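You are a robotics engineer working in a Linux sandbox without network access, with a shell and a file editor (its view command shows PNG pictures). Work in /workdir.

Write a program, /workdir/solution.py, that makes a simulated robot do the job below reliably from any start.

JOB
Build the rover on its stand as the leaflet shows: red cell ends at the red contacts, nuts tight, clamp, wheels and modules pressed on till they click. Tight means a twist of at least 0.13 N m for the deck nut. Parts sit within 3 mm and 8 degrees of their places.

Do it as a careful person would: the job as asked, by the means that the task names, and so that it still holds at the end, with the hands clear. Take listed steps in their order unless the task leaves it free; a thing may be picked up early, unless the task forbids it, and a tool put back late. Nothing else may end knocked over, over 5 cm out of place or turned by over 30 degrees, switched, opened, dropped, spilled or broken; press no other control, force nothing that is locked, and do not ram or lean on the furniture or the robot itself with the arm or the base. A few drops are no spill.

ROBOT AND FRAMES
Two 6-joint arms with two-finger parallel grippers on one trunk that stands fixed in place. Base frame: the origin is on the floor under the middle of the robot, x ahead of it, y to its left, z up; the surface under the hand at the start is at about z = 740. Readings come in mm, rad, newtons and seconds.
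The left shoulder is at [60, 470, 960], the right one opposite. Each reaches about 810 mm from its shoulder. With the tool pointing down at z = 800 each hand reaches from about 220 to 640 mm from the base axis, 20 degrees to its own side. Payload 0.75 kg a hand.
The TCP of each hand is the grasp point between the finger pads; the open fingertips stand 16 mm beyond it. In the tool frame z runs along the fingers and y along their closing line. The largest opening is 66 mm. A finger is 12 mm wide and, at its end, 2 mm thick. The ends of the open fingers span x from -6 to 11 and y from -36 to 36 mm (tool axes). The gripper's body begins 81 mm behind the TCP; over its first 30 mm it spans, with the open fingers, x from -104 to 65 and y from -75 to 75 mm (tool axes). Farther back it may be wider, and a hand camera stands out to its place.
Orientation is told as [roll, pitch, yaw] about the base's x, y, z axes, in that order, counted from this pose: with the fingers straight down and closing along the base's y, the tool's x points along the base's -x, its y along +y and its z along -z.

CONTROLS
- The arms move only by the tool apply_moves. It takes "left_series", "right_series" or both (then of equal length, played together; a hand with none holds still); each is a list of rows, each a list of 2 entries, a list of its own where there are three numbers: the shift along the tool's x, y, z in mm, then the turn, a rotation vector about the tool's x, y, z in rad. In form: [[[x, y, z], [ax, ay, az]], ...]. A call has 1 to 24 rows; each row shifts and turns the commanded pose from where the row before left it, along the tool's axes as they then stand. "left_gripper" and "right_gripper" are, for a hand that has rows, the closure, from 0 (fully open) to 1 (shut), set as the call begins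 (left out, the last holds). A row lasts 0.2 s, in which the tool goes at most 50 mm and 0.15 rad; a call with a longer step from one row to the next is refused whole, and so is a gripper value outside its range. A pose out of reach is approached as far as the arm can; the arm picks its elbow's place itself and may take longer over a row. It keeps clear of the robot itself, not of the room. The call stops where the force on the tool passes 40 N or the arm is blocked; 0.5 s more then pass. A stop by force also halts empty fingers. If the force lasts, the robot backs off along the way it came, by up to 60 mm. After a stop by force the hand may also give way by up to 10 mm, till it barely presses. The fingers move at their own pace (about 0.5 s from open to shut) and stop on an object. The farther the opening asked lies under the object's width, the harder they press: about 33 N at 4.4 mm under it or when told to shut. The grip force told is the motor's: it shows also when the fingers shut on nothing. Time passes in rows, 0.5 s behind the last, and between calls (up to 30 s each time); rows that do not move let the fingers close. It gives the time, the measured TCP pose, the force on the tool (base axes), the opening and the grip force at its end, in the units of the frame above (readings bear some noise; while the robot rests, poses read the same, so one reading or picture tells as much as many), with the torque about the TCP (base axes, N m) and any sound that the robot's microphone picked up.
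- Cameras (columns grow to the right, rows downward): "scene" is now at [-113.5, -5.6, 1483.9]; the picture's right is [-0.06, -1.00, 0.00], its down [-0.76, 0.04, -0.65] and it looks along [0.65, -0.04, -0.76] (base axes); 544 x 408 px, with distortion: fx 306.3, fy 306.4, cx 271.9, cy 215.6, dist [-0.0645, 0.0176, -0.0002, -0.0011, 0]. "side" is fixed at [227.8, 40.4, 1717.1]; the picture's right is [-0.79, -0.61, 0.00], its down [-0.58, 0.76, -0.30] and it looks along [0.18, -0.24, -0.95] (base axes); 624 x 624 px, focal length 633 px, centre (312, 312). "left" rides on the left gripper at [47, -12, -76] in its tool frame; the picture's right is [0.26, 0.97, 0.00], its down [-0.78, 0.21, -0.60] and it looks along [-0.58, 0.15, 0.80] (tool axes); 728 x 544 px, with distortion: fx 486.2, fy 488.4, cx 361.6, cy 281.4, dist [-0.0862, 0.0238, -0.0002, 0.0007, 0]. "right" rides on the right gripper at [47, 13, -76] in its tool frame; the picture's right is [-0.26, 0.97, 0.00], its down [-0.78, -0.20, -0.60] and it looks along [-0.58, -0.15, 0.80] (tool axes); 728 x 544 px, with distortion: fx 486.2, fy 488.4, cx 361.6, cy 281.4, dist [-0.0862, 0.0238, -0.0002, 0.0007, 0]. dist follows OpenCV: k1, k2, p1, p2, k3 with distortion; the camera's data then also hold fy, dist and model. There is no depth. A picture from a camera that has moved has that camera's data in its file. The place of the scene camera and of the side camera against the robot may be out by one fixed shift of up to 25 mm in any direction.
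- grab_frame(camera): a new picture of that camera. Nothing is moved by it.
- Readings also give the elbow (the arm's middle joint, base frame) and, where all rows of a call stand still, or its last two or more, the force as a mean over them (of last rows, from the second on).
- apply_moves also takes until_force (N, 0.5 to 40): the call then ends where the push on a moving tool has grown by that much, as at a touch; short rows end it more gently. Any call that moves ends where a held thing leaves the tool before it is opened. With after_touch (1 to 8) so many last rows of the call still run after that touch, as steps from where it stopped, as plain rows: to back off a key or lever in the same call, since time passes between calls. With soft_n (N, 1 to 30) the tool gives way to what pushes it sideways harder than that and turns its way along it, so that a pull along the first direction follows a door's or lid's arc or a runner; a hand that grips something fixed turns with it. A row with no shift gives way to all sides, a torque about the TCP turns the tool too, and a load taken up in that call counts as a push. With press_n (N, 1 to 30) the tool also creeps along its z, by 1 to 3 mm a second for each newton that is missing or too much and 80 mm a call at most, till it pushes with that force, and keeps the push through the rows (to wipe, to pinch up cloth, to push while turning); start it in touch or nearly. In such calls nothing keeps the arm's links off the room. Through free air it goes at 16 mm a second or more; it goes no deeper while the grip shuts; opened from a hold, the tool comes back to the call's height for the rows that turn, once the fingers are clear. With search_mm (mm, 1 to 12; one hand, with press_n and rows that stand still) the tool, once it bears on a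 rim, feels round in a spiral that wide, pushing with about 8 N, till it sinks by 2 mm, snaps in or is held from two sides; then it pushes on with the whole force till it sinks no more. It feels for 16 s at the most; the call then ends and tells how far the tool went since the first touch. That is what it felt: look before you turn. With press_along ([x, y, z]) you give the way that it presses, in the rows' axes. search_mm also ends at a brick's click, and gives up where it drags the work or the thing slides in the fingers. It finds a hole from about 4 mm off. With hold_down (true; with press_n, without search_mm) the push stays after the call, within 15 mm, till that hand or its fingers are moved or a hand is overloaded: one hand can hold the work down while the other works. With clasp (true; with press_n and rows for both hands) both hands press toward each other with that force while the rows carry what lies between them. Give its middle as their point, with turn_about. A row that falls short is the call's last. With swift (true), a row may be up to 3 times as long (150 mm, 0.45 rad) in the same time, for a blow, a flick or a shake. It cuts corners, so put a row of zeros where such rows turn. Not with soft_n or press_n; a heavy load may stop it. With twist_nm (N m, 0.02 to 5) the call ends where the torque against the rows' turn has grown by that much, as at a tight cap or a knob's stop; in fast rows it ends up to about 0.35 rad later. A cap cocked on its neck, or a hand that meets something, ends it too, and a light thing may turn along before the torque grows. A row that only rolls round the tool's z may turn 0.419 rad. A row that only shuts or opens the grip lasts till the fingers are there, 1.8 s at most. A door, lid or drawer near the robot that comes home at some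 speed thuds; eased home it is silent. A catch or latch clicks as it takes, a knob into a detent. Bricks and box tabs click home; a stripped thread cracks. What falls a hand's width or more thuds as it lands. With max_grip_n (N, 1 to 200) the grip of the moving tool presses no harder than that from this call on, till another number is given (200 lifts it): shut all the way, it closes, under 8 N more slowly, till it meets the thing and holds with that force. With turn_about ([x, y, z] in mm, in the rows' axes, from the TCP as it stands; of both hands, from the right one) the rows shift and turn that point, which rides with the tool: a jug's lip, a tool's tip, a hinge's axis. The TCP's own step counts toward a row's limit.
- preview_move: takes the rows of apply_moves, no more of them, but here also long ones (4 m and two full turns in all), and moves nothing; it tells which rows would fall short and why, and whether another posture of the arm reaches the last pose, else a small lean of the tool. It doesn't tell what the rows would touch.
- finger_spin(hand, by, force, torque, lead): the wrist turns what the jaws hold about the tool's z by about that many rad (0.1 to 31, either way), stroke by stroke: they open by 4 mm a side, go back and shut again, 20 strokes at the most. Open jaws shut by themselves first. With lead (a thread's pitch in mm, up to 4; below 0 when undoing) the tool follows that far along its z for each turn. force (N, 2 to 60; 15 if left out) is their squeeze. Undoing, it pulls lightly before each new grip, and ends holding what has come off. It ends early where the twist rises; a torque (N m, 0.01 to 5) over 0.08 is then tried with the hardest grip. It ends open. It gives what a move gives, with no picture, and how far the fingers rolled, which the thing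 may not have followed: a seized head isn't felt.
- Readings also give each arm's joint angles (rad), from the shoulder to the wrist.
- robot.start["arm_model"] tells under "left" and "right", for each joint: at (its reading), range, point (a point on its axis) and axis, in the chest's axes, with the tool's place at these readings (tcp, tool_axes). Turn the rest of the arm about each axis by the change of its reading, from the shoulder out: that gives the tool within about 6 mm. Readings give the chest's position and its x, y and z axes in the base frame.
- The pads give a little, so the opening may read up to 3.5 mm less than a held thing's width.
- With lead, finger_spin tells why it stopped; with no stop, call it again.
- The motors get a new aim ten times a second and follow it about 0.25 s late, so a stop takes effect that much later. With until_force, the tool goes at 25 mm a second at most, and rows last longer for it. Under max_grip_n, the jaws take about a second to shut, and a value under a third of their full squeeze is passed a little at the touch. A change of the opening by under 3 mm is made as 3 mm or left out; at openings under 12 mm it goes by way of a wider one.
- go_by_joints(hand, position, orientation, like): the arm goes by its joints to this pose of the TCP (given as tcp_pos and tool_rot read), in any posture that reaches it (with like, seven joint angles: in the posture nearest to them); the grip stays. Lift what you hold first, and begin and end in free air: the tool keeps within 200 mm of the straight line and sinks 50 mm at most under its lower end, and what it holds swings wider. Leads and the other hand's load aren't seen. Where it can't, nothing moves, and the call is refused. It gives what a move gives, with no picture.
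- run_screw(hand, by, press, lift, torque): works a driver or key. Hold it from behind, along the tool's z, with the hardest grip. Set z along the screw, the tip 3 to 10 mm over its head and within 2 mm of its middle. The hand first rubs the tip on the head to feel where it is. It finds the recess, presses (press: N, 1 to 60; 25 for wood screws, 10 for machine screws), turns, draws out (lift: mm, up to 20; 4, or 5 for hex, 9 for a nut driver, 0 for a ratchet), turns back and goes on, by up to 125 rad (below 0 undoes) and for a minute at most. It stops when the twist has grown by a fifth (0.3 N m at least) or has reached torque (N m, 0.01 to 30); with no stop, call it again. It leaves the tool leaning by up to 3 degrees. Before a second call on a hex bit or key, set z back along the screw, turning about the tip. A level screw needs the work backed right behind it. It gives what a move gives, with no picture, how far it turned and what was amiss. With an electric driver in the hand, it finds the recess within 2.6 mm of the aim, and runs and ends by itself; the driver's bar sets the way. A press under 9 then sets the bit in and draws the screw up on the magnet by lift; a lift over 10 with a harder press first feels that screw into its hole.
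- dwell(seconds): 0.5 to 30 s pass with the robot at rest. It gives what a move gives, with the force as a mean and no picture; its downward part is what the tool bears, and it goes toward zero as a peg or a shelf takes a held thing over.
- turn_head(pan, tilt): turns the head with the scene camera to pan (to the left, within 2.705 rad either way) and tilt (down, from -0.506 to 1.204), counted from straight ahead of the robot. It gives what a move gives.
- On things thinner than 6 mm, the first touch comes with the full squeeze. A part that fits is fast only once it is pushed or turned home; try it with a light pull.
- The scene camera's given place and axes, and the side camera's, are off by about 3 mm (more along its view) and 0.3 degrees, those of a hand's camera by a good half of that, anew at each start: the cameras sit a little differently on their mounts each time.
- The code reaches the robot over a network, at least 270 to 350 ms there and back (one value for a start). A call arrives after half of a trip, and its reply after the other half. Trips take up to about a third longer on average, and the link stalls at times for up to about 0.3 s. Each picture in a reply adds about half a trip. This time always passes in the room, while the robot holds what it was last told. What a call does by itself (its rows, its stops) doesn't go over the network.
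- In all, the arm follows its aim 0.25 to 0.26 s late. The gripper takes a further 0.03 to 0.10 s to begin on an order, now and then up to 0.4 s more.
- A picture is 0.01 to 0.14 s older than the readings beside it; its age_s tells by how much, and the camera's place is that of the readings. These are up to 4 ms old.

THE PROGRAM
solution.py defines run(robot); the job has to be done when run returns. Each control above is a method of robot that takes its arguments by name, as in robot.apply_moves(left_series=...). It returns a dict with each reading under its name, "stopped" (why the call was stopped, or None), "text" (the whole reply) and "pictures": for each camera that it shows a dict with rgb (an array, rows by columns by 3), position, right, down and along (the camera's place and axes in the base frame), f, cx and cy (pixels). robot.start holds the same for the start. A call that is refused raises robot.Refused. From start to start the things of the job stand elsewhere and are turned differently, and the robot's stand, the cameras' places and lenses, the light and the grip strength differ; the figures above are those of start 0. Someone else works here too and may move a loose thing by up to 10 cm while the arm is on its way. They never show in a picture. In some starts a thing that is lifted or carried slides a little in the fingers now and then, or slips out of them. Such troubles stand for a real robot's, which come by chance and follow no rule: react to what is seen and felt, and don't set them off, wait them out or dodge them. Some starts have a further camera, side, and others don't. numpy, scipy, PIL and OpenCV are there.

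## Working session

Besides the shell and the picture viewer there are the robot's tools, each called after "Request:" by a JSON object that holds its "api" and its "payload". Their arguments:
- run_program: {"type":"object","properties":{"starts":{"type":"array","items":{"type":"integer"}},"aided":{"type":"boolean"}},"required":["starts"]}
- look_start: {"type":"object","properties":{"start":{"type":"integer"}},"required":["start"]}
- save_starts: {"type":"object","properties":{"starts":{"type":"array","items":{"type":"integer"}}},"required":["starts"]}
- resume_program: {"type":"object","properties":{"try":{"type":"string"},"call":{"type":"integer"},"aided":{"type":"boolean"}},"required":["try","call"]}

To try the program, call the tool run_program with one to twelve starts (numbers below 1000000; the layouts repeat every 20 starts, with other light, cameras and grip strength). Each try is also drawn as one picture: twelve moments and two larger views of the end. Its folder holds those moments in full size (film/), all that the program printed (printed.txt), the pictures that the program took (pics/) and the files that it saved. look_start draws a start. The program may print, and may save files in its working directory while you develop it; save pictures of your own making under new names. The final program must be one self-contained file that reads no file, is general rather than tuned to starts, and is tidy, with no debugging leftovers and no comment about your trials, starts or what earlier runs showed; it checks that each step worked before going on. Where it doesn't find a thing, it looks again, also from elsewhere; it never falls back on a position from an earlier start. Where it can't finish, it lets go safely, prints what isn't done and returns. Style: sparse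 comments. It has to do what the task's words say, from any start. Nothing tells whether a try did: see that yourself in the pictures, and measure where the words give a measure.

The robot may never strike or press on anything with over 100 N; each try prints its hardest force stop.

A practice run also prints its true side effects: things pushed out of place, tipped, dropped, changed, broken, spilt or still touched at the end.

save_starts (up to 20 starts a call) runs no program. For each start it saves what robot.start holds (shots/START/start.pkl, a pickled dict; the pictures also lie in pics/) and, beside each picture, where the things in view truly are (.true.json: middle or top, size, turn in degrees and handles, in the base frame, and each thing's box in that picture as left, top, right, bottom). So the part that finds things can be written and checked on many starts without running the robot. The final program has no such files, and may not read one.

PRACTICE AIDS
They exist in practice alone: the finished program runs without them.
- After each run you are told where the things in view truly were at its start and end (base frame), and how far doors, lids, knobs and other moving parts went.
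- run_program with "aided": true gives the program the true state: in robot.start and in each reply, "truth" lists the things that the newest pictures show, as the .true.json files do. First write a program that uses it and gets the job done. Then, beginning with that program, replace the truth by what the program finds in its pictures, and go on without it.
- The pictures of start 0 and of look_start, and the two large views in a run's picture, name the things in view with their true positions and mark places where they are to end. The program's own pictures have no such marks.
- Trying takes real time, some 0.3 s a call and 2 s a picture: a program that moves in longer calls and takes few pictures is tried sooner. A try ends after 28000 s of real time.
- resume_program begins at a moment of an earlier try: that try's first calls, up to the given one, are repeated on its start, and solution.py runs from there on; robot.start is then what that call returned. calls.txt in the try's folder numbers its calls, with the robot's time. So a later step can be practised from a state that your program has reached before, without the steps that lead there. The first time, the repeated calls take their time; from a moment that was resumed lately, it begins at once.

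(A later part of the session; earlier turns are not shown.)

```bash
cd /workdir; cat src/g_plan.py src/h_bench.py
```

```text
# ---------------------------------------------------------------- planning

PAD_X = 3.3
FINGER = np.array([[-81, -20, 20, 16, 36], [-60, -26, 33, 6, 29], [-45, -22, 27, 4.5, 24], [0, -7.5, 13.7, 0, 7.8],
                   [16, -2.4, 9, 0, 2]])
PALM = [((-21, 21), (-76, 76), (-112, -79)), ((-36, 32), (-36, 36), (-150, -104)), ((45, 65), (-23, 23), (-92, -73)),
        ((-114, -62), (-23, 23), (-143, -102)), ((-32, 32), (-32, 32), (-235, -150))]
DEPTHS = {6: 0., 10: .1, 13: .6, 15: 1.6}
HEADROOM = np.array([0, 1.2, 3, 4, 6, 12])
REGRASP, STRIDE = 4., PI / 28
Move = namedtuple('Move', 'hand grasp twist start end final')


def spaced(low, high, pitch):
    return np.linspace(low, high, int(np.ceil((high - low) / pitch)) + 1)


@lru_cache(maxsize=None)
def gripper(inner, outer):
    """Points on the gripper while it opens from one width to another, and the relief layer that each is tried on."""
    rows = []
    for z in (16, 13, 10, 6, 2, -2, -7, -12, -20, -28, -36, -45, -53, -60, -70, -80):
        x0, x1, y0, y1 = (np.interp(z, FINGER[:, 0], column) for column in FINGER.T[1:])
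        rows += [(x, side * y, z, 1 if z > -15 else 3) for x in spaced(x0, x1, 3.2 if z > -15 else 11)
                 for y in (y0 + inner / 2, y1 + outer / 2) for side in BOTH]
    for spans in PALM:
        P = np.array(list(itertools.product(*[spaced(*s, 22) for s in spans])))
        rows += [(*p, 4) for p in P[((P == P.min(0)) | (P == P.max(0))).sum(1) > 1]]
    rows = np.array(rows, np.float32)
    return rows[:, :3], rows[:, 3].astype(int)


def carried(tools, P):
    return P @ tools[:, :3, :3].transpose(0, 2, 1).astype(np.float32) + tools[:, None, :3, 3].astype(np.float32)


def crowding(relief, tools, inner, outer, roomy=0):
    """How deep the gripper, with its margins, dips into things at each tool pose; negative where it is clear."""
    P, layer = gripper(round(inner), round(outer))
    dips = [np.zeros(0)]
    for first in range(0, len(tools), 500):
        X = carried(tools[first:first + 500], P)
        dips.append((relief.under(X, layer + roomy) + HEADROOM[layer + roomy] - X[..., 2]).max(1))
    return np.concatenate(dips)


def strain(hand, tools, spare=.03):
    """How awkward tool poses are for an arm; infinite out of its reach."""
    q, far = hand.arm.joints(inv(hand.base) @ tools)
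    q = q - hand.bend(hand.arm.q)
    margin = np.minimum(q - LOW, HIGH - q)
    bent = q[:, 2] - CRANK
    cost = 1.5 * (np.maximum(.95 - bent, 0) / .4) ** 2 + .6 * (np.maximum(1 - margin / .25, 0) ** 2).sum(1)
    return np.where((margin.min(1) > spare) & (bent > .36 + 3 * spare) & (far > 250), cost, np.inf)


def sight(hand, tools):
    """The line from the camera to the fingertips."""
    return tools[..., :3, :3] @ unit(10 * EZ - hand.mount[:3, 3])


def gape(width, twist):
    """The least opening for a part that lies askew to the fingers by a twist."""
    return min(width + 5 + (5 + 44 * abs(twist) if twist else 0), WIDEST)


class Grasps:
    """All the ways to hold a kind of part: tool poses in its frame."""

    def __init__(self, kind):
        scene, rows = Scene([(kind.shape, np.eye(4))]), []
        for n, (middle, closing, width) in enumerate(kind.pinches):
            tried = [(swing(EY, closing) @ rz(flip) @ ry(a), depth)
                     for flip in (0, PI) for a in np.arange(36) * PI / 18 for depth in DEPTHS]
            poses = np.array([pose(middle - R @ [PAD_X, 0, depth], R) for R, depth in tried])
            P, layer = gripper(round(width + 2), round(width + 6))
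            gaps = [scene.distance(X, 5.) - 1.5 * (layer - 1) - .3 for X in carried(poses, P).astype(float)]
            rows += [(T, n, width, DEPTHS[depth]) for T, gap, (_, depth) in zip(poses, gaps, tried) if gap.min() > 0]
        self.poses, self.pinch, self.width, self.cost = (np.array(c) for c in zip(*rows))
        self.kind, self.middle = kind, np.array([kind.pinches[n][0] for n in self.pinch], float)
        self.weak = np.where(self.pinch < kind.firm, 0, np.inf)

    def costs(self, hand, T, relief=None, lift=30 * EZ, twist=0.):
        """The cost of each grasp on a part at T, and the like pose of the part that it is least for.

        Without a relief the part is taken to lie in the open. With a twist the fingers turn it as they close.
        """
        alike = self.kind.alike(T)
        a, g = np.nonzero(alike[:, 2, :3] @ self.poses[:, :3, 2].T < -.42)
        pivots = alike[a, :3, 3] + np.einsum('nij,nj->ni', alike[a, :3, :3], self.middle[g])
        tools = spun(alike[a] @ self.poses[g], twist, pivots)
        cost = strain(hand, tools)
        for part in (.3, .6, 1) if twist else ():
            swept = carried(spun(alike[a], twist * part, pivots), self.kind.shape.points[::6])
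            cost[(relief.under(swept, 2) > swept[..., 2] + 1.5).any(1)] = np.inf
        keep = cost < np.inf
        a, g, tools, cost = a[keep], g[keep], tools[keep], cost[keep]
        raised = tools.copy()
        raised[:, :3, 3] += lift
        cost = np.maximum(cost, .6 * strain(hand, raised)) + .5 * np.arccos(-tools[:, 2, 2].clip(-1, 1)) ** 2
        cost += np.arccos(-sight(hand, tools)[:, 2].clip(-1, 1)) ** 2 + 1.5 * tools[:, 2, 1] ** 2
        for width in np.unique(self.width[g]):
            k = np.flatnonzero((self.width[g] == width) & (cost < np.inf))
            if relief is None:
                P, layer = gripper(round(width), round(width + 6))
                rim = np.union1d(ConvexHull(P).vertices, np.flatnonzero(P[:, 2] == 16))
                low = (tools[k, 2, :3] @ P[rim].T + tools[k, 2, 3:] - HEADROOM[layer[rim]]).min(1)
                cost[k[low < apply(T, self.kind.shape.hull)[:, 2].min()]] = np.inf
            else:
                clear = crowding(relief, tools[k], width, gape(width, twist)) < 0
                cost[k[~clear]] = np.inf
                cost[k[clear]] += np.clip(crowding(relief, tools[k[clear]], width, width + 9, 1) / 4, 0, 1)
        table = np.full((len(alike), len(self.poses)), np.inf)
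        table[a, g] = cost
        return table.min(0), alike[table.argmin(0)]


grasps_of = lru_cache(maxsize=None)(Grasps)


def parking_spots(relief, kind, handy_for, most=7):
    """Empty spots of the mat, well apart, that lie near all of some points."""
    P = np.array([(x, y, 0.) for x in np.arange(-121, 120, 8) for y in np.arange(-336, 337, 8)])
    ring = np.array([(r * np.cos(a), r * np.sin(a), 0) for r in spaced(0, min(kind.size, 30), 6) for a in np.arange(24) * PI / 12])
    P = P[np.all([np.abs(relief.under(P[:, None] + ring, layer)).max(1) < .5 for layer in (0, 2)], 0)]
    cost = np.max([norm(P - point) for point in handy_for], 0)
    cost += relief.under(P[:, None] + unit(ring) * (kind.size + 20), 3).mean(1) * 4
    spots = []
    while len(spots) < most and (cost < np.inf).any():
        spots.append(P[cost.argmin()])
        cost = np.where(norm(P - spots[-1]) < 50 + 12 * len(spots), np.inf, cost)
    return spots


def laid(relief, kind, spot, turns):
    """The poses, of some turns, in which a part lies on a spot of the mat with room all round it."""
    poses = [relief.dropped(kind.shape, pose(spot, R)) for R in turns]
    return [T for T in poses if max(np.abs(relief.under(apply(T, kind.shape.points), k)).max() for k in (0, 3)) < .5]


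def plan_carry(hands, relief, kind, start, goal, lift, shunned=()):
    """The first move of the cheapest chain of grasps that takes a part to its goal.

    The clamp, being slender, may be taken askew where it can't be taken otherwise.
    """
    grasps = grasps_of(kind)

    def row(T, *more):
        costs, poses = zip(*[grasps.costs(hand, T, *more) for hand in hands])
        return np.concatenate(costs), np.concatenate(poses)
    own = np.tile(grasps.cost, len(hands))
    last, goals = row(goal, relief, lift)
    last += np.tile(grasps.weak, len(hands))
    twists = np.array([0, .25, -.25, .45, -.45, .65, -.65, .85, -.85] if kind is CLAMP else [0.])
    first, starts = (np.array(c) for c in zip(*[row(start, relief, 30 * EZ, twist) for twist in twists]))
    first += (4 * (twists != 0) + 3 * np.abs(twists))[:, None]
    twists, starts, first = twists[first.argmin(0)], starts[first.argmin(0), np.arange(len(own))], first.min(0) + own
    turns = (starts @ np.tile(grasps.poses, (len(hands), 1, 1)))[:, :3, :3]
    for tool in shunned:
        first += 2 * np.exp(6 * ((turns * tool[:3, :3]).sum((1, 2)) - 3))
    if max(first.min(), last.min()) == np.inf:
        return None
    stops, fees = [], []
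    if (first + last).min() > first.min() + last.min() + REGRASP + 1:
        spots = parking_spots(relief, kind, [hand.shoulder for hand in hands])
        for spot, (n, rest) in itertools.product(spots, enumerate(kind.rests)):
            yaws = np.arange(1 if kind.round and abs(rest[2]) > .99 else 18) * PI / 9
            stops += laid(relief, kind, spot, [rz(yaw) @ swing(rest, EZ) for yaw in yaws])
            fees += [REGRASP + .7 * n] * (len(stops) - len(fees))
    table, checked = np.array([row(T)[0] for T in stops]).reshape(len(stops), len(own)), {}
    while True:
        onward, stop_for, next_grasp = last, np.full(len(own), -1), None
        for _ in range(3 * bool(stops)):
            next_grasp = (table + own + onward).argmin(1)
            through = table + ((table + own + onward).min(1) + fees)[:, None]
            stop_for = np.where(through.min(0) < last, through.argmin(0), -1)
            onward = np.minimum(through.min(0), last)
        k = (first + onward).argmin()
        if (first + onward)[k] == np.inf:
            return None
        chain = [stop_for[k]]
        while chain[-1] >= 0 and len(chain) < 4:
            chain.append(stop_for[next_grasp[chain[-1]]])
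        fresh = [s for s in chain if s >= 0 and s not in checked]
        if not fresh:
            break
        for s in fresh:
            table[s], checked[s] = row(stops[s], relief)
    hand, g = divmod(k, len(grasps.poses))
    plan_carry.note = (first + onward)[k], len(chain) - 1
    return Move(hands[hand], g, twists[k], starts[k], goals[k] if chain[0] < 0 else checked[chain[0]][k], chain[0] < 0)


def plan_stroke(hands, relief, centre):
    """The hand, and the tool poses about a nut's centre, of the best clockwise stroke."""
    options, count = [], round(2 * PI / STRIDE)
    for hand, tilt, side, dip in itertools.product(hands, np.arange(0, 1.15, .1), BOTH, (4.2, 2.3)):
        R = ry(side * tilt) @ DOWN
        grip = pose((2.4 * np.sin(tilt) - dip) * EZ - R @ [PAD_X - side * min(11 * tilt, PAD_X), 0, 16], R)
        tools = np.array([pose(centre, rz(-a)) @ grip for a in np.arange(count) * STRIDE])
        cost = strain(hand, tools)
        cost[crowding(relief, tools, 22, 29) > 0] = np.inf
        q = hand.arm.joints(inv(hand.base) @ tools)[0]
        open_ = (cost < np.inf) & (np.abs(q - np.roll(q, 1, 0)).max(1) < .45)
        for first in np.flatnonzero(open_ & ~np.roll(open_, 1)):
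            k = (first + np.arange(np.argmin(np.roll(open_, -first)))) % count
            if len(k) > 3:
                options.append((2.5 / (len(k) - 1) / STRIDE + 2 * tilt + .3 * cost[k].mean() - .1 * side - .3 * dip, hand,
                                pose(-centre) @ tools[k]))
    if not options:
        raise Trouble('no way to turn a nut')
    return min(options, key=lambda o: o[0])[1:]


LOOKS = np.array([rz(lean) @ ry(tilt) @ rz(roll - lean) @ DOWN for tilt in np.arange(5) * .22
                  for lean in np.arange(16 if tilt else 1) * PI / 8 for roll in np.arange(12) * PI / 6])


def plan_look(hands, relief, point, distance, along=-EZ):
    """The hand and the tool pose that show a point best from a distance."""
    options = []
    for hand in hands:
        tools = np.tile(np.eye(4), (len(LOOKS), 1, 1))
        aim = apply(hand.mount, np.array([0, .07, 1]) * distance)
        tools[:, :3, :3], tools[:, :3, 3] = LOOKS, point - LOOKS @ aim
        cost = strain(hand, tools) + 5 * np.arccos((LOOKS @ hand.mount[:3, 2] @ unit(along)).clip(-1, 1)) ** 2
        cost += .15 * np.abs(hand.arm.joints(inv(hand.base) @ tools)[0] - hand.arm.q).max(1)
        k = np.flatnonzero(cost < np.inf)
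        cost[k[crowding(relief, tools[k], WIDEST, WIDEST, 1) > -15]] = np.inf
        options.append((cost.min(), hand, tools[cost.argmin()]))
    cost, hand, tool = min(options, key=lambda o: o[0])
    if cost == np.inf:
        raise Trouble('no pose to look from')
    return hand, tool


def plan_route(hand, relief, goal):
    """Joint angles to pass on the way to a tool pose, clear of everything."""
    def raised(T, height):
        inward = unit((hand.shoulder - T[:3, 3]) * [1, 1, 0])
        tools = np.array([shifted(T, height * EZ + pull * inward) for pull in (0, .3 * height, .7 * height, height)])
        return [hand.joints(T) for T in tools[strain(hand, tools) < np.inf][:1]] if height else []

    def dip(path):
        q = np.vstack([np.linspace(a, b, 2 + int(np.abs(b - a) @ LEVER / 18)) for a, b in zip(path, path[1:])])
        tools = np.array([hand.tool(k) for k in q])
        dips = np.array([crowding(relief, tools, hand.arm.width, hand.arm.width, roomy) for roomy in (0, 1)])
        if hand.load:
            X = carried(tools, apply(hand.grip, hand.load.kind.shape.points[::4]))
            dips = np.maximum(dips, [(relief.under(X, layer) - X[..., 2]).max(1) for layer in (0, 3)])
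        from_ends = [norm(tools[:, :3, 3] - tools[k, :3, 3]) + 60 * norm(q - q[k]) for k in (0, -1)]
        allowed = np.max([np.maximum(dips[:, [k]] + 1.5 - .25 * d, -14) for k, d in zip((0, -1), from_ends)], 0)
        return (dips - allowed).max()
    here, end, tried = hand.tool(), hand.joints(goal), []
    for up, down in sorted(itertools.product((0, 35, 80, 150), repeat=2), key=sum):
        path = [*raised(here, up), *raised(goal, down), end]
        tried.append((dip([hand.arm.q, *path]), path))
        if tried[-1][0] < 0:
            return path
    for via in (hand.idle, (hand.idle + end) / 2):
        path = [*raised(here, 80), via, *raised(goal, 80), end]
        tried.append((dip([hand.arm.q, *path]), path))
    depth, path = min(tried, key=lambda t: t[0])
    if depth > 10:
        raise Trouble('no clear way for the arm')
    return path


# ---------------------------------------------------------------- looking and moving about

KIT = {DECK: 1, MOTOR: 2, CELL: 2, CONTROLLER: 1, DRIVER: 1, WHEEL: 2, RANGE: 1, CLAMP: 1, SOUNDER: 1, SPACER: 4, NUT: 4}
FRAME = Shape(box((-300, 185), (-700, 700), (700, 840), DARK) + sum([rod((60, 470 * s), (840, 1000), 95, DARK) for s in BOTH], []))


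class Bench:
    """The two hands, and the things on the table as far as they have been seen."""

    def __init__(self, rig):
        self.rig, self.parts, self.views, self.active = rig, [], [], None
        self.finder, self.chassis = Finder(), Part(BODY, ORIGIN)
        self.cells = np.array([(x, y, 5.) for x in np.arange(-185, 161, 15) for y in np.arange(-435, 436, 15)])
        self.hands, self.top, self._relief = [], self.chassis, (None, None)

    def bodies(self, *but):
        held = {hand.load: hand.held for hand in self.hands if hand.load}
        return [(p.kind.shape, held.get(p, p.T)) for p in self.parts + [self.chassis] if p not in but]

    def relief(self, *but):
        base = self.hands[0].base
        frame = pose((base[:3, 3] / 8).round() * 8, rz(round(heading(base[:, 0]) / .03) * .03))
        bodies = [(shape, pose((T[:3, 3] * 2).round() / 2, rotation(rotvec(T[:3, :3]).round(2))))
                  for shape, T in self.bodies(*but, *[hand.load for hand in self.hands])]
        bodies += [(MAT, ORIGIN), (SURROUNDS, self.finder.table), (FRAME, frame)]
        key = b''.join(T.tobytes() for _, T in bodies)
        if key != self._relief[0]:
            self._relief = key, Relief(bodies)
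        return self._relief[1]

    def begin(self):
        """Clears the head's view, finds the station, lets each hand find it too, and looks for the parts."""
        rig, start = self.rig, self.rig.robot.start
        self.hands = [Hand(arm, start['pictures'][arm.name], pose([-480, 0, -748])) for arm in rig.arms]
        for hand in self.hands:
            hand.arm.resume()
            hand.arm.slide([hand.idle], width=WIDEST)
        for pan, tilt in ((0, .95), (-.3, .8), (.3, .8)):
            rig.call('turn_head', pan=pan, tilt=tilt)
            view = View(rig.picture('scene'))
            view.T = self.hands[0].base @ view.T
            station, score = rough_fit(BENCH, spread([100, 150, 3], [.005, .005, .25]), view)
            if score > .25:
                break
        else:
            raise Trouble('the station is not to be seen')
        for hand in self.hands:
            hand.base = inv(station) @ hand.base
        self.views = [self.find_station(hand, True) for hand in self.hands]
        seen_from = [hand.seen_at for hand in self.hands]
        self.survey()
        for hand, q in zip(self.hands, seen_from):
            hand.anchor = q, hand.tool(q)

    def find_station(self, hand, first=False):
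        for k in range(5):
            self.turn_to(np.array([-20, hand.side * (70 - 20 * k), 0]), 290 - 15 * k, [hand], rz(2. * k) @ [.1 * k, 0, -1])
            view = self.look(hand, first)
            if view.sure:
                return view
        raise Trouble(f'the {hand.arm.name} hand does not find the station')

    def use(self, hand):
        """Sends the other hand out of the way."""
        if self.active not in (None, hand):
            self.rest(self.active)
        self.active = hand

    def rest(self, hand):
        self.go(hand, hand.tool(hand.idle))

    def go(self, hand, tool, pace=45.):
        if hand.arm.astray:
            hand.arm.resume()
        hand.arm.slide(plan_route(hand, self.relief(), tool), pace)
        if hand.arm.astray:
            raise Stopped(f'the {hand.arm.name} arm has not got where it was sent')

    def turn_to(self, point, distance, hands=None, along=-EZ):
        hand, tool = plan_look(hands or self.hands, self.relief(), point, distance, along)
        self.use(hand)
        if hand.arm.width < WIDEST - 3:
            hand.arm.open_to(WIDEST)
        self.go(hand, tool)
        return hand

    def track(self, shape, T, cov, slip, view, others):
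        """Fits a thing that mostly stays put but may have slid; tells also whether it has."""
        fit = Fit(shape, T, cov, [view], others)
        if fit.share < .5 and fit.count > 80:
            slid = Fit(shape, T, cov + slip, [view], others)
            if slid.share > max(.33, 1.25 * fit.share):
                return slid, True
        return fit, False

    def look(self, hand, first=False):
        """Takes a picture and finds from it where the hand truly is, and the rover, which has play on its stand."""
        view = hand.view(self.rig.picture(hand.arm.name))
        others = self.bodies() + self.finder.fixed[1:]
        if first:
            T = rough_fit(BENCH, hand.doubt(), view)[0]
            for _ in range(4):
                fit = Fit(STATION, T, hand.doubt() / 20, [view], others, tries=3000)
                T = fit.T
        else:
            fit, slid = self.track(MAT, ORIGIN, hand.doubt(), sliding(5, 200), view, others)
            for each in self.hands * slid:
                each.unsettle(5.)
        view.sure, view.fit = fit.share > (.42 if first else .3) and fit.count > 30, [fit]
        if view.sure:
            hand.learn(view, fit.T, fit.info)
        if view.sure or not first:
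            self.follow_rover(hand, view)
        return view

    def follow_rover(self, hand, view):
        top, doubt, play = self.top, hand.doubt(), sliding(.4, 70)
        A = adjoint(inv(top.T))
        fit, slid = self.track(top.kind.shape, top.T, A @ (doubt + play) @ A.T, sliding(2, 70), view,
                               self.bodies(top) + self.finder.fixed)
        view.fit.append(fit)
        view.amiss = fit.count > 150 and fit.share < .1
        if fit.count > 40 and fit.share > .25:
            play, seen, info = sliding(2, 70) if slid else play, fit.T @ inv(top.T), A.T @ fit.info @ A
            error = step(doubt @ np.linalg.solve(doubt + play, change(ORIGIN, seen)))
            hand.learn(view, error, info @ np.linalg.inv(np.eye(6) + play @ info))
            motion = step(change(error, seen))
            for part in [self.chassis] + [p for p in self.parts if p.seat]:
                part.T = motion @ part.T

    def cover(self, views):
        """How well each cell of the table has been seen."""
        seen = np.zeros(len(self.cells))
        for view in views:
            sight_ = self.cells - view.T[:3, 3]
            shown = np.all([view.shows(view.project(self.cells + d)) for d in 14 * np.r_[np.eye(3), -np.eye(3)[:2]]], 0)
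            seen += shown * np.clip(2.5 * -unit(sight_)[:, 2] - 1.1, 0, 1) * np.clip((420 - norm(sight_)) / 130, 0, 1)
        return seen

    def scan(self, need, views, most, slant, least=.1):
        """Looks at the table till its cells have been seen as often as needed."""
        near = np.exp(-.5 * (norm(self.cells[:, None] - self.cells) / 55) ** 2)
        aimed = np.zeros(len(self.cells))
        for _ in range(most):
            lack = near @ np.clip(need - self.cover(views), 0, 1) / near.sum(1).max() / (1 + 2 * aimed)
            if lack.max() < least:
                break
            k = (lack * (1 + 3 * (self.cells[:, 1] * self.active.side > -60) * (lack > least))).argmax()
            aimed += near[k]
            with suppress(Trouble):
                view = self.look(self.turn_to(self.cells[k], 235, along=rz(2.4 * len(views)) @ [slant, 0, -1]))
                views += [view] * bool(view.sure)
        return views

    def missing(self):
        return {kind: n for kind, count in KIT.items() if (n := count - sum(p.kind is kind for p in self.parts))}

    def recognise(self, views, least=.4):
        for view in views:
            self.finder.prepare(view, self.bodies())
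        for kind, count in self.missing().items():
            self.parts += self.finder.search(kind, count, views, self.bodies(), least)

    def survey(self, kind=None):
        """Looks over the whole table, and again from elsewhere while parts (of a kind) are missing."""
        views, self.views = self.views, []
        for need, most, slant, least in ((1.1, 18, .2, .45), (2.2, 12, .45, .33), (3.3, 10, .6, .2)):
            self.recognise(self.scan(need, views, most, slant), least)
            if kind not in self.missing() if kind else not self.missing():
                break

    def search_near(self, kind, place, views=()):
        """Looks for a part that is not where it was."""
        views, near = list(views), norm(self.cells - place * [1, 1, 0])
        for need, most in ((0, 0), (1.2 * (near < 45), 2), (1.5 * (near < 120), 5)):
            self.recognise(self.scan(need, views, most, .45, .02))
            if kind not in self.missing():
                return
        self.survey(kind)

    def review(self, part, view):
        """Corrects a lying part's pose by a new view; False if it isn't there."""
        finder, kind, others = self.finder, part.kind, self.bodies(part)
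        finder.prepare(view, others)
        fit = Fit(kind.shape, part.T, spread(1., .025), [view], finder.fixed + others)
        stayed = finder.rate(kind, fit, [view]).merit > finder.FAINT and kind.off(fit.T, part.T)[0] < 2
        views = finder.showing(kind, part.T, part.views, 2) * int(stayed) + [view]
        for earlier in views[:-1]:
            finder.prepare(earlier, others)
        found = [finder.identify(kind, view, part.T[:3, 3], views, others)]
        found.append(finder.rate(kind, finder.settle(kind, part.T, views, others), views))
        found[-1].weight *= 1.15
        best = max(found, key=lambda p: p.weight)
        note('review', kind.name, stayed, '%.2f' % best.merit, change(part.T, kind.nearest(best.T, part.T)))
        if best.merit < (finder.FAINT if stayed and best is found[-1] else finder.LEAST):
            return False
        T = kind.nearest(best.T, part.T)
        if kind is WHEEL:
            sides = [T, T @ pose(R=rx(PI))]
            T = max(sides, key=lambda T: sum(finder.evidence(v, *skin(kind.shape, T, v.T[:3, 3], 30)[:2]).sum() for v in views)
                    + 4 * T[:3, 2] @ part.T[:3, 2])
            note('sides', [[round(float(finder.evidence(v, *skin(kind.shape, T, v.T[:3, 3], 30)[:2]).sum())) for v in views] for T in sides], T[:3, 2])
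        part.T = Fit(kind.shape, T, world_spread(T, [.25, .25, .1], .003), [view], finder.fixed + others).T
        part.views, part.merit = views, best.merit
        return True
```

```bash
cd /workdir; cat src/i_work.py
```

```text
# ---------------------------------------------------------------- handling parts

THREAD, LEAD = 5., .8 / 2 / PI


class Moved(Trouble):
    """A part is not where it was taken to be."""


class Seat:
    """A part's place on its host (None: the chassis).

    The part comes in against `way`. Its `tip` may first touch `entry` mm before its place, and it is past all rims
    `inside` mm before it. It is pushed with up to `push` N, at a `slant` that keeps the rover from tipping. The
    `mark` is what it goes onto, as seen from the place. A nut stands `proud` by the thread still to be run down.
    """

    def __init__(self, kind, T, entry, tip, push, host=None, mark=None, way=EZ, slant=0 * EZ, inside=None):
        self.kind, self.T, self.entry, self.tip, self.push = kind, T, entry, tip, push
        self.host, self.mark, self.way, self.slant = host, mark, way, slant
        self.clicks, self.inside = push > 20, inside or max(entry - 2.5, .8)
        self.empty()

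    def empty(self):
        self.part, self.done, self.proud = None, False, THREAD * (self.kind is NUT)


class Handler(Bench):
    """Takes parts up and lays them down."""

    def __init__(self, rig):
        super().__init__(rig)
        self.shunned = []

    def steer(self, hand, tool, point=(0, 0, 10), way=EZ, levers=(15, 15), free=True, force=0 * EZ):
        """One small move toward a tool pose; errors along a way count less."""
        R = hand.base[:3, :3]
        along = np.outer(way @ R, way @ R)
        across = np.eye(3) - along
        weights = block_diag(across + .4 * along, levers[0] * across + levers[1] * along)
        hand.arm.nudge(hand.joints(tool), point, weights, free, force @ R)

    def glide(self, hand, tool, pace=12., free=True):
        """A straight move at an easy pace."""
        here, before = hand.tool(), hand.arm.q
        parts = np.linspace(0, 1, 2 + int(norm(tool[:3, 3] - here[:3, 3]) / 15))[1:]
        hand.arm.slide([hand.joints(blend(here, tool, f)) for f in parts], pace)
        if free:
            hand.arm.learn(before, True)

    def opening(self, part, tool, width):
        """A wide opening that still clears the things around."""
        relief = self.relief(part)
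        for gap in (16, 12, 9, 7):
            if crowding(relief, tool[None], width, min(width + gap + 1, WIDEST))[0] < 0:
                return min(width + gap, WIDEST)
        return width + 5

    def back_off(self, hand, distance=45.):
        here = hand.tool()
        for lean in (0, .5, 1):
            tool = shifted(here, unit(-here[:3, 2] + lean * EZ) * distance)
            if strain(hand, tool[None])[0] < np.inf:
                return self.glide(hand, tool, 15., False)
        self.glide(hand, here @ pose([0, 0, -15]), free=False)

    def lose(self, part, views=()):
        """Forgets where a part is and looks for it."""
        self.parts.remove(part)
        self.search_near(part.kind, part.T[:3, 3], views)
        raise Moved(f'the {part.kind.name} was not where it should be')

    def approach(self, hand, part, G, width):
        """Brings the hand near a grasp, with two looks on the way. It opens to at least a width."""
        planned = part.T
        self.use(hand)
        if hand.arm.width < WIDEST - 3:
            hand.arm.open_to(WIDEST, 1)
        for back in (min(part.kind.girth / 4, 14) + 65, 32):
            tool = part.T @ G @ pose([0, 0, -back])
            if back > 40:
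                self.go(hand, tool if strain(hand, tool[None])[0] < np.inf else part.T @ G @ pose([0, 0, -40]))
            else:
                if crowding(self.relief(part), tool[None], WIDEST, WIDEST, 1)[0] > -2:
                    hand.arm.open_to(width, 1)
                self.glide(hand, tool, 20.)
            view = self.look(hand)
            if part.seat or part is self.chassis:
                continue
            if not self.review(part, view):
                self.shunned.append(part.T @ G)
                self.back_off(hand)
                self.lose(part, [view])
            distance, turn = part.kind.off(part.T, planned)
            if distance > 6 or turn > .15:
                self.back_off(hand, 25)
                raise Moved(f'the {part.kind.name} lay otherwise')

    def seize(self, hand, part, g, twist=0.):
        """Shuts the fingers on a part. One that lies askew to them by a twist is squared as they close."""
        grasps, arm = grasps_of(part.kind), hand.arm
        G = inv(part.T) @ spun(part.T @ grasps.poses[g], twist, apply(part.T, grasps.middle[g]))
        width, least = grasps.width[g], gape(grasps.width[g], twist)
        self.approach(hand, part, G, max(least, width + 16))
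        tool = part.T @ G
        if crowding(self.relief(part), tool[None], width, width + 4)[0] > 1.5:
            self.shunned.append(tool)
            raise Moved(f'no room round the {part.kind.name}')
        arm.open_to(self.opening(part, tool, least - 5), 1)
        self.glide(hand, tool @ pose([0, 0, -13]))
        for back in (8, 3.5, 0, 0, 0):
            if back or norm(change(hand.tool(), tool)[:3]) > .9:
                self.steer(hand, tool @ pose([0, 0, -back]), way=tool[:3, 2])
        note('at grasp', change(hand.tool(), tool), arm.force)
        arm.open_to(0, 4, max_grip_n=200)
        note('width', arm.width, width)
        if not width - 5 < arm.width < width + 2:
            arm.open_to(max(arm.width, width) + 10)
            self.back_off(hand)
            self.shunned.append(tool)
            if part.seat or part is self.chassis:
                raise Moved(f'the {part.kind.name} was not caught')
            self.lose(part)

    def take_up(self, hand, part, g, twist=0.):
        """Grips a part and notes how it sits in the hand, squared and centred by the fingers."""
        self.seize(hand, part, g, twist)
        middle, closing, width = part.kind.pinches[grasps_of(part.kind).pinch[g]]
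        grip = inv(hand.tool()) @ part.T
        R, centre = grip[:3, :3], apply(grip, middle)
        across = EY - R[:, 2] * R[1, 2] if part.kind.round or part.kind is DECK else R @ closing * np.sign(R[1] @ closing)
        R = swing(across, EY) @ R
        hand.load, hand.pinch = part, (centre * [1, 0, 1], width)
        hand.grip = hand.first_grip = pose(centre * [1, 0, 1] - R @ middle, R)

    def pick(self, part, move):
        hand, part.T = move.hand, move.start
        self.take_up(hand, part, move.grasp, move.twist)
        P = apply(part.T, part.kind.shape.points)
        self.glide(hand, shifted(hand.tool(), EZ * max(25, (self.relief().under(P, 3) - P[:, 2]).max() + 10)), 8., False)

    def feel_load(self, hand, view):
        """Finds in a view how the held part sits."""
        part, tool = hand.load, hand.tool()
        if hand.arm.width < hand.pinch[1] - 6:
            raise Stopped(f'the {part.kind.name} has left the fingers')
        others = self.finder.fixed + self.bodies(part)
        A = adjoint(inv(hand.first_grip) @ pose(hand.pinch[0]))
        firm, slid = (Fit(part.kind.shape, tool @ hand.first_grip, A @ cov @ A.T, [view], others, worth=60)
                      for cov in (spread([.6, .9, .6], [.006, .015, .006]), spread([3, 1, 3], [.012, .12, .012])))
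        note('load', firm.count, '%.2f %.2f' % (firm.share, slid.share), *[np.linalg.solve(A, change(tool @ hand.first_grip, f.T)) * [1, 1, 1, 1e3, 1e3, 1e3] for f in (firm, slid)])
        if slid.share > 1.2 * firm.share + .04 + 4 / (slid.count + 1):
            firm, hand.first_grip = slid, inv(tool) @ slid.T
        hand.grip = inv(tool) @ firm.T

    def release(self, hand):
        part = hand.load
        part.T, part.views, hand.load = hand.held, [], None
        hand.arm.ease(wait=3, width=self.opening(part, hand.tool(), hand.pinch[1] - 2))
        self.back_off(hand, 40 + part.kind.girth / 4)
        hand.arm.open_to(WIDEST, 1)

    def set_down(self, hand, T):
        """Lays the held part down, to take it anew."""
        part = hand.load
        self.go(hand, shifted(T, 28 * EZ) @ inv(hand.grip), 35.)
        self.feel_load(hand, self.look(hand))
        tool = T @ inv(hand.grip)
        self.glide(hand, shifted(tool, 8 * EZ))
        for height in (4, 1, -1.5):
            self.steer(hand, shifted(tool, height * EZ), free=height > 2)
        hand.arm.ease()
        self.release(hand)
        view = self.look(hand)
        if not self.review(part, view):
            self.lose(part, [view])

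    def plan(self, part, goal, lift=30 * EZ, without=None):
        m = plan_carry(self.hands, self.relief(part, without), part.kind, part.T, goal, lift, self.shunned)
        note('plan', part.kind.name, *((m.hand.arm.name, m.final, plan_carry.note, m.twist, (m.start @ (G := grasps_of(part.kind).poses[m.grasp]))[:3, 2], (m.end @ G)[:3, 2], m.end[:3, 3], G[:3, 3]) if m else ()))
        return m

    def park(self, part):
        """Lays a part that is in the way on a free spot of the mat."""
        relief, kind = self.relief(), part.kind
        turns = [rz(yaw) @ kind.levelled(part.T)[:3, :3] for yaw in (0, .8, -.8, 1.6)]
        for spot in parking_spots(relief, kind, [part.T[:3, 3]]):
            for T in laid(relief, kind, spot, turns)[:1]:
                if move := self.plan(part, T):
                    self.pick(part, move)
                    return self.set_down(move.hand, move.end)
        raise Trouble(f'the {kind.name} is in the way')

    def hold_in_place(self, part, way, hands=None):
        """The hand and the grasp that are best to push a part along a way."""
        grasps = grasps_of(part.kind)
        options = [(hand, *grasps.costs(hand, part.T, self.relief(part), way)) for hand in hands or self.hands]
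        hand, costs, poses = min(options, key=lambda o: (o[1] + grasps.cost + grasps.weak).min())
        g = (costs + grasps.cost + grasps.weak).argmin()
        if costs[g] + grasps.weak[g] == np.inf:
            raise Trouble(f'no grasp reaches the {part.kind.name}')
        part.T = poses[g]
        return hand, g

    def haul(self, distance):
        """Slides the station part of a distance along x, by the foot of one of the chassis's front studs.

        An arm is strong only along its own reach, so it goes on a slant. The other arm then makes up for that.
        """
        aside, force, off = -self.active.drift()[1, 3], 0., np.zeros(3)
        way = np.array([np.sign(distance), .5 if aside < 4 else -.5, 0])
        length = min(abs(distance), max(abs(distance) / 2 + abs(aside), 20))
        hand, g = self.hold_in_place(self.chassis, length * way, [self.hands[int(way[0] * way[1] > 0)]])
        self.seize(hand, self.chassis, g)
        arm, start = hand.arm, hand.tool()
        with suppress(Stopped):
            while abs(off[0]) < length - 2 and force < 45 and np.abs(arm.command - arm.q).max() < .11 and arm.width > 1.5:
                self.steer(hand, shifted(start, off + 4 * way), way=unit(way), free=False, force=force * way[0] * EX)
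                before, off = off, (hand.tool() - start)[:3, 3] * [1, 1, 0]
                force += np.clip(3.5 - (off - before) @ unit(way), -1, 2.5)
                note('  haul', force, (hand.tool() - start)[:3, 3], change(start, hand.tool())[3:], arm.force, arm.width, (arm.command - arm.order_for(arm.q)) * 1e3, arm.torque)
            arm.ease()
        for each in self.hands:
            each.base = shifted(each.base, -off)
            each.unsettle(8.)
        arm.open_to(16)
        self.back_off(hand, 55)
        for each in sorted(self.hands, key=lambda h: h is not hand):
            self.find_station(each)
        self.finder.table = hand.drift()
        note('hauled', *[change(ORIGIN, h.drift()) for h in self.hands])
```

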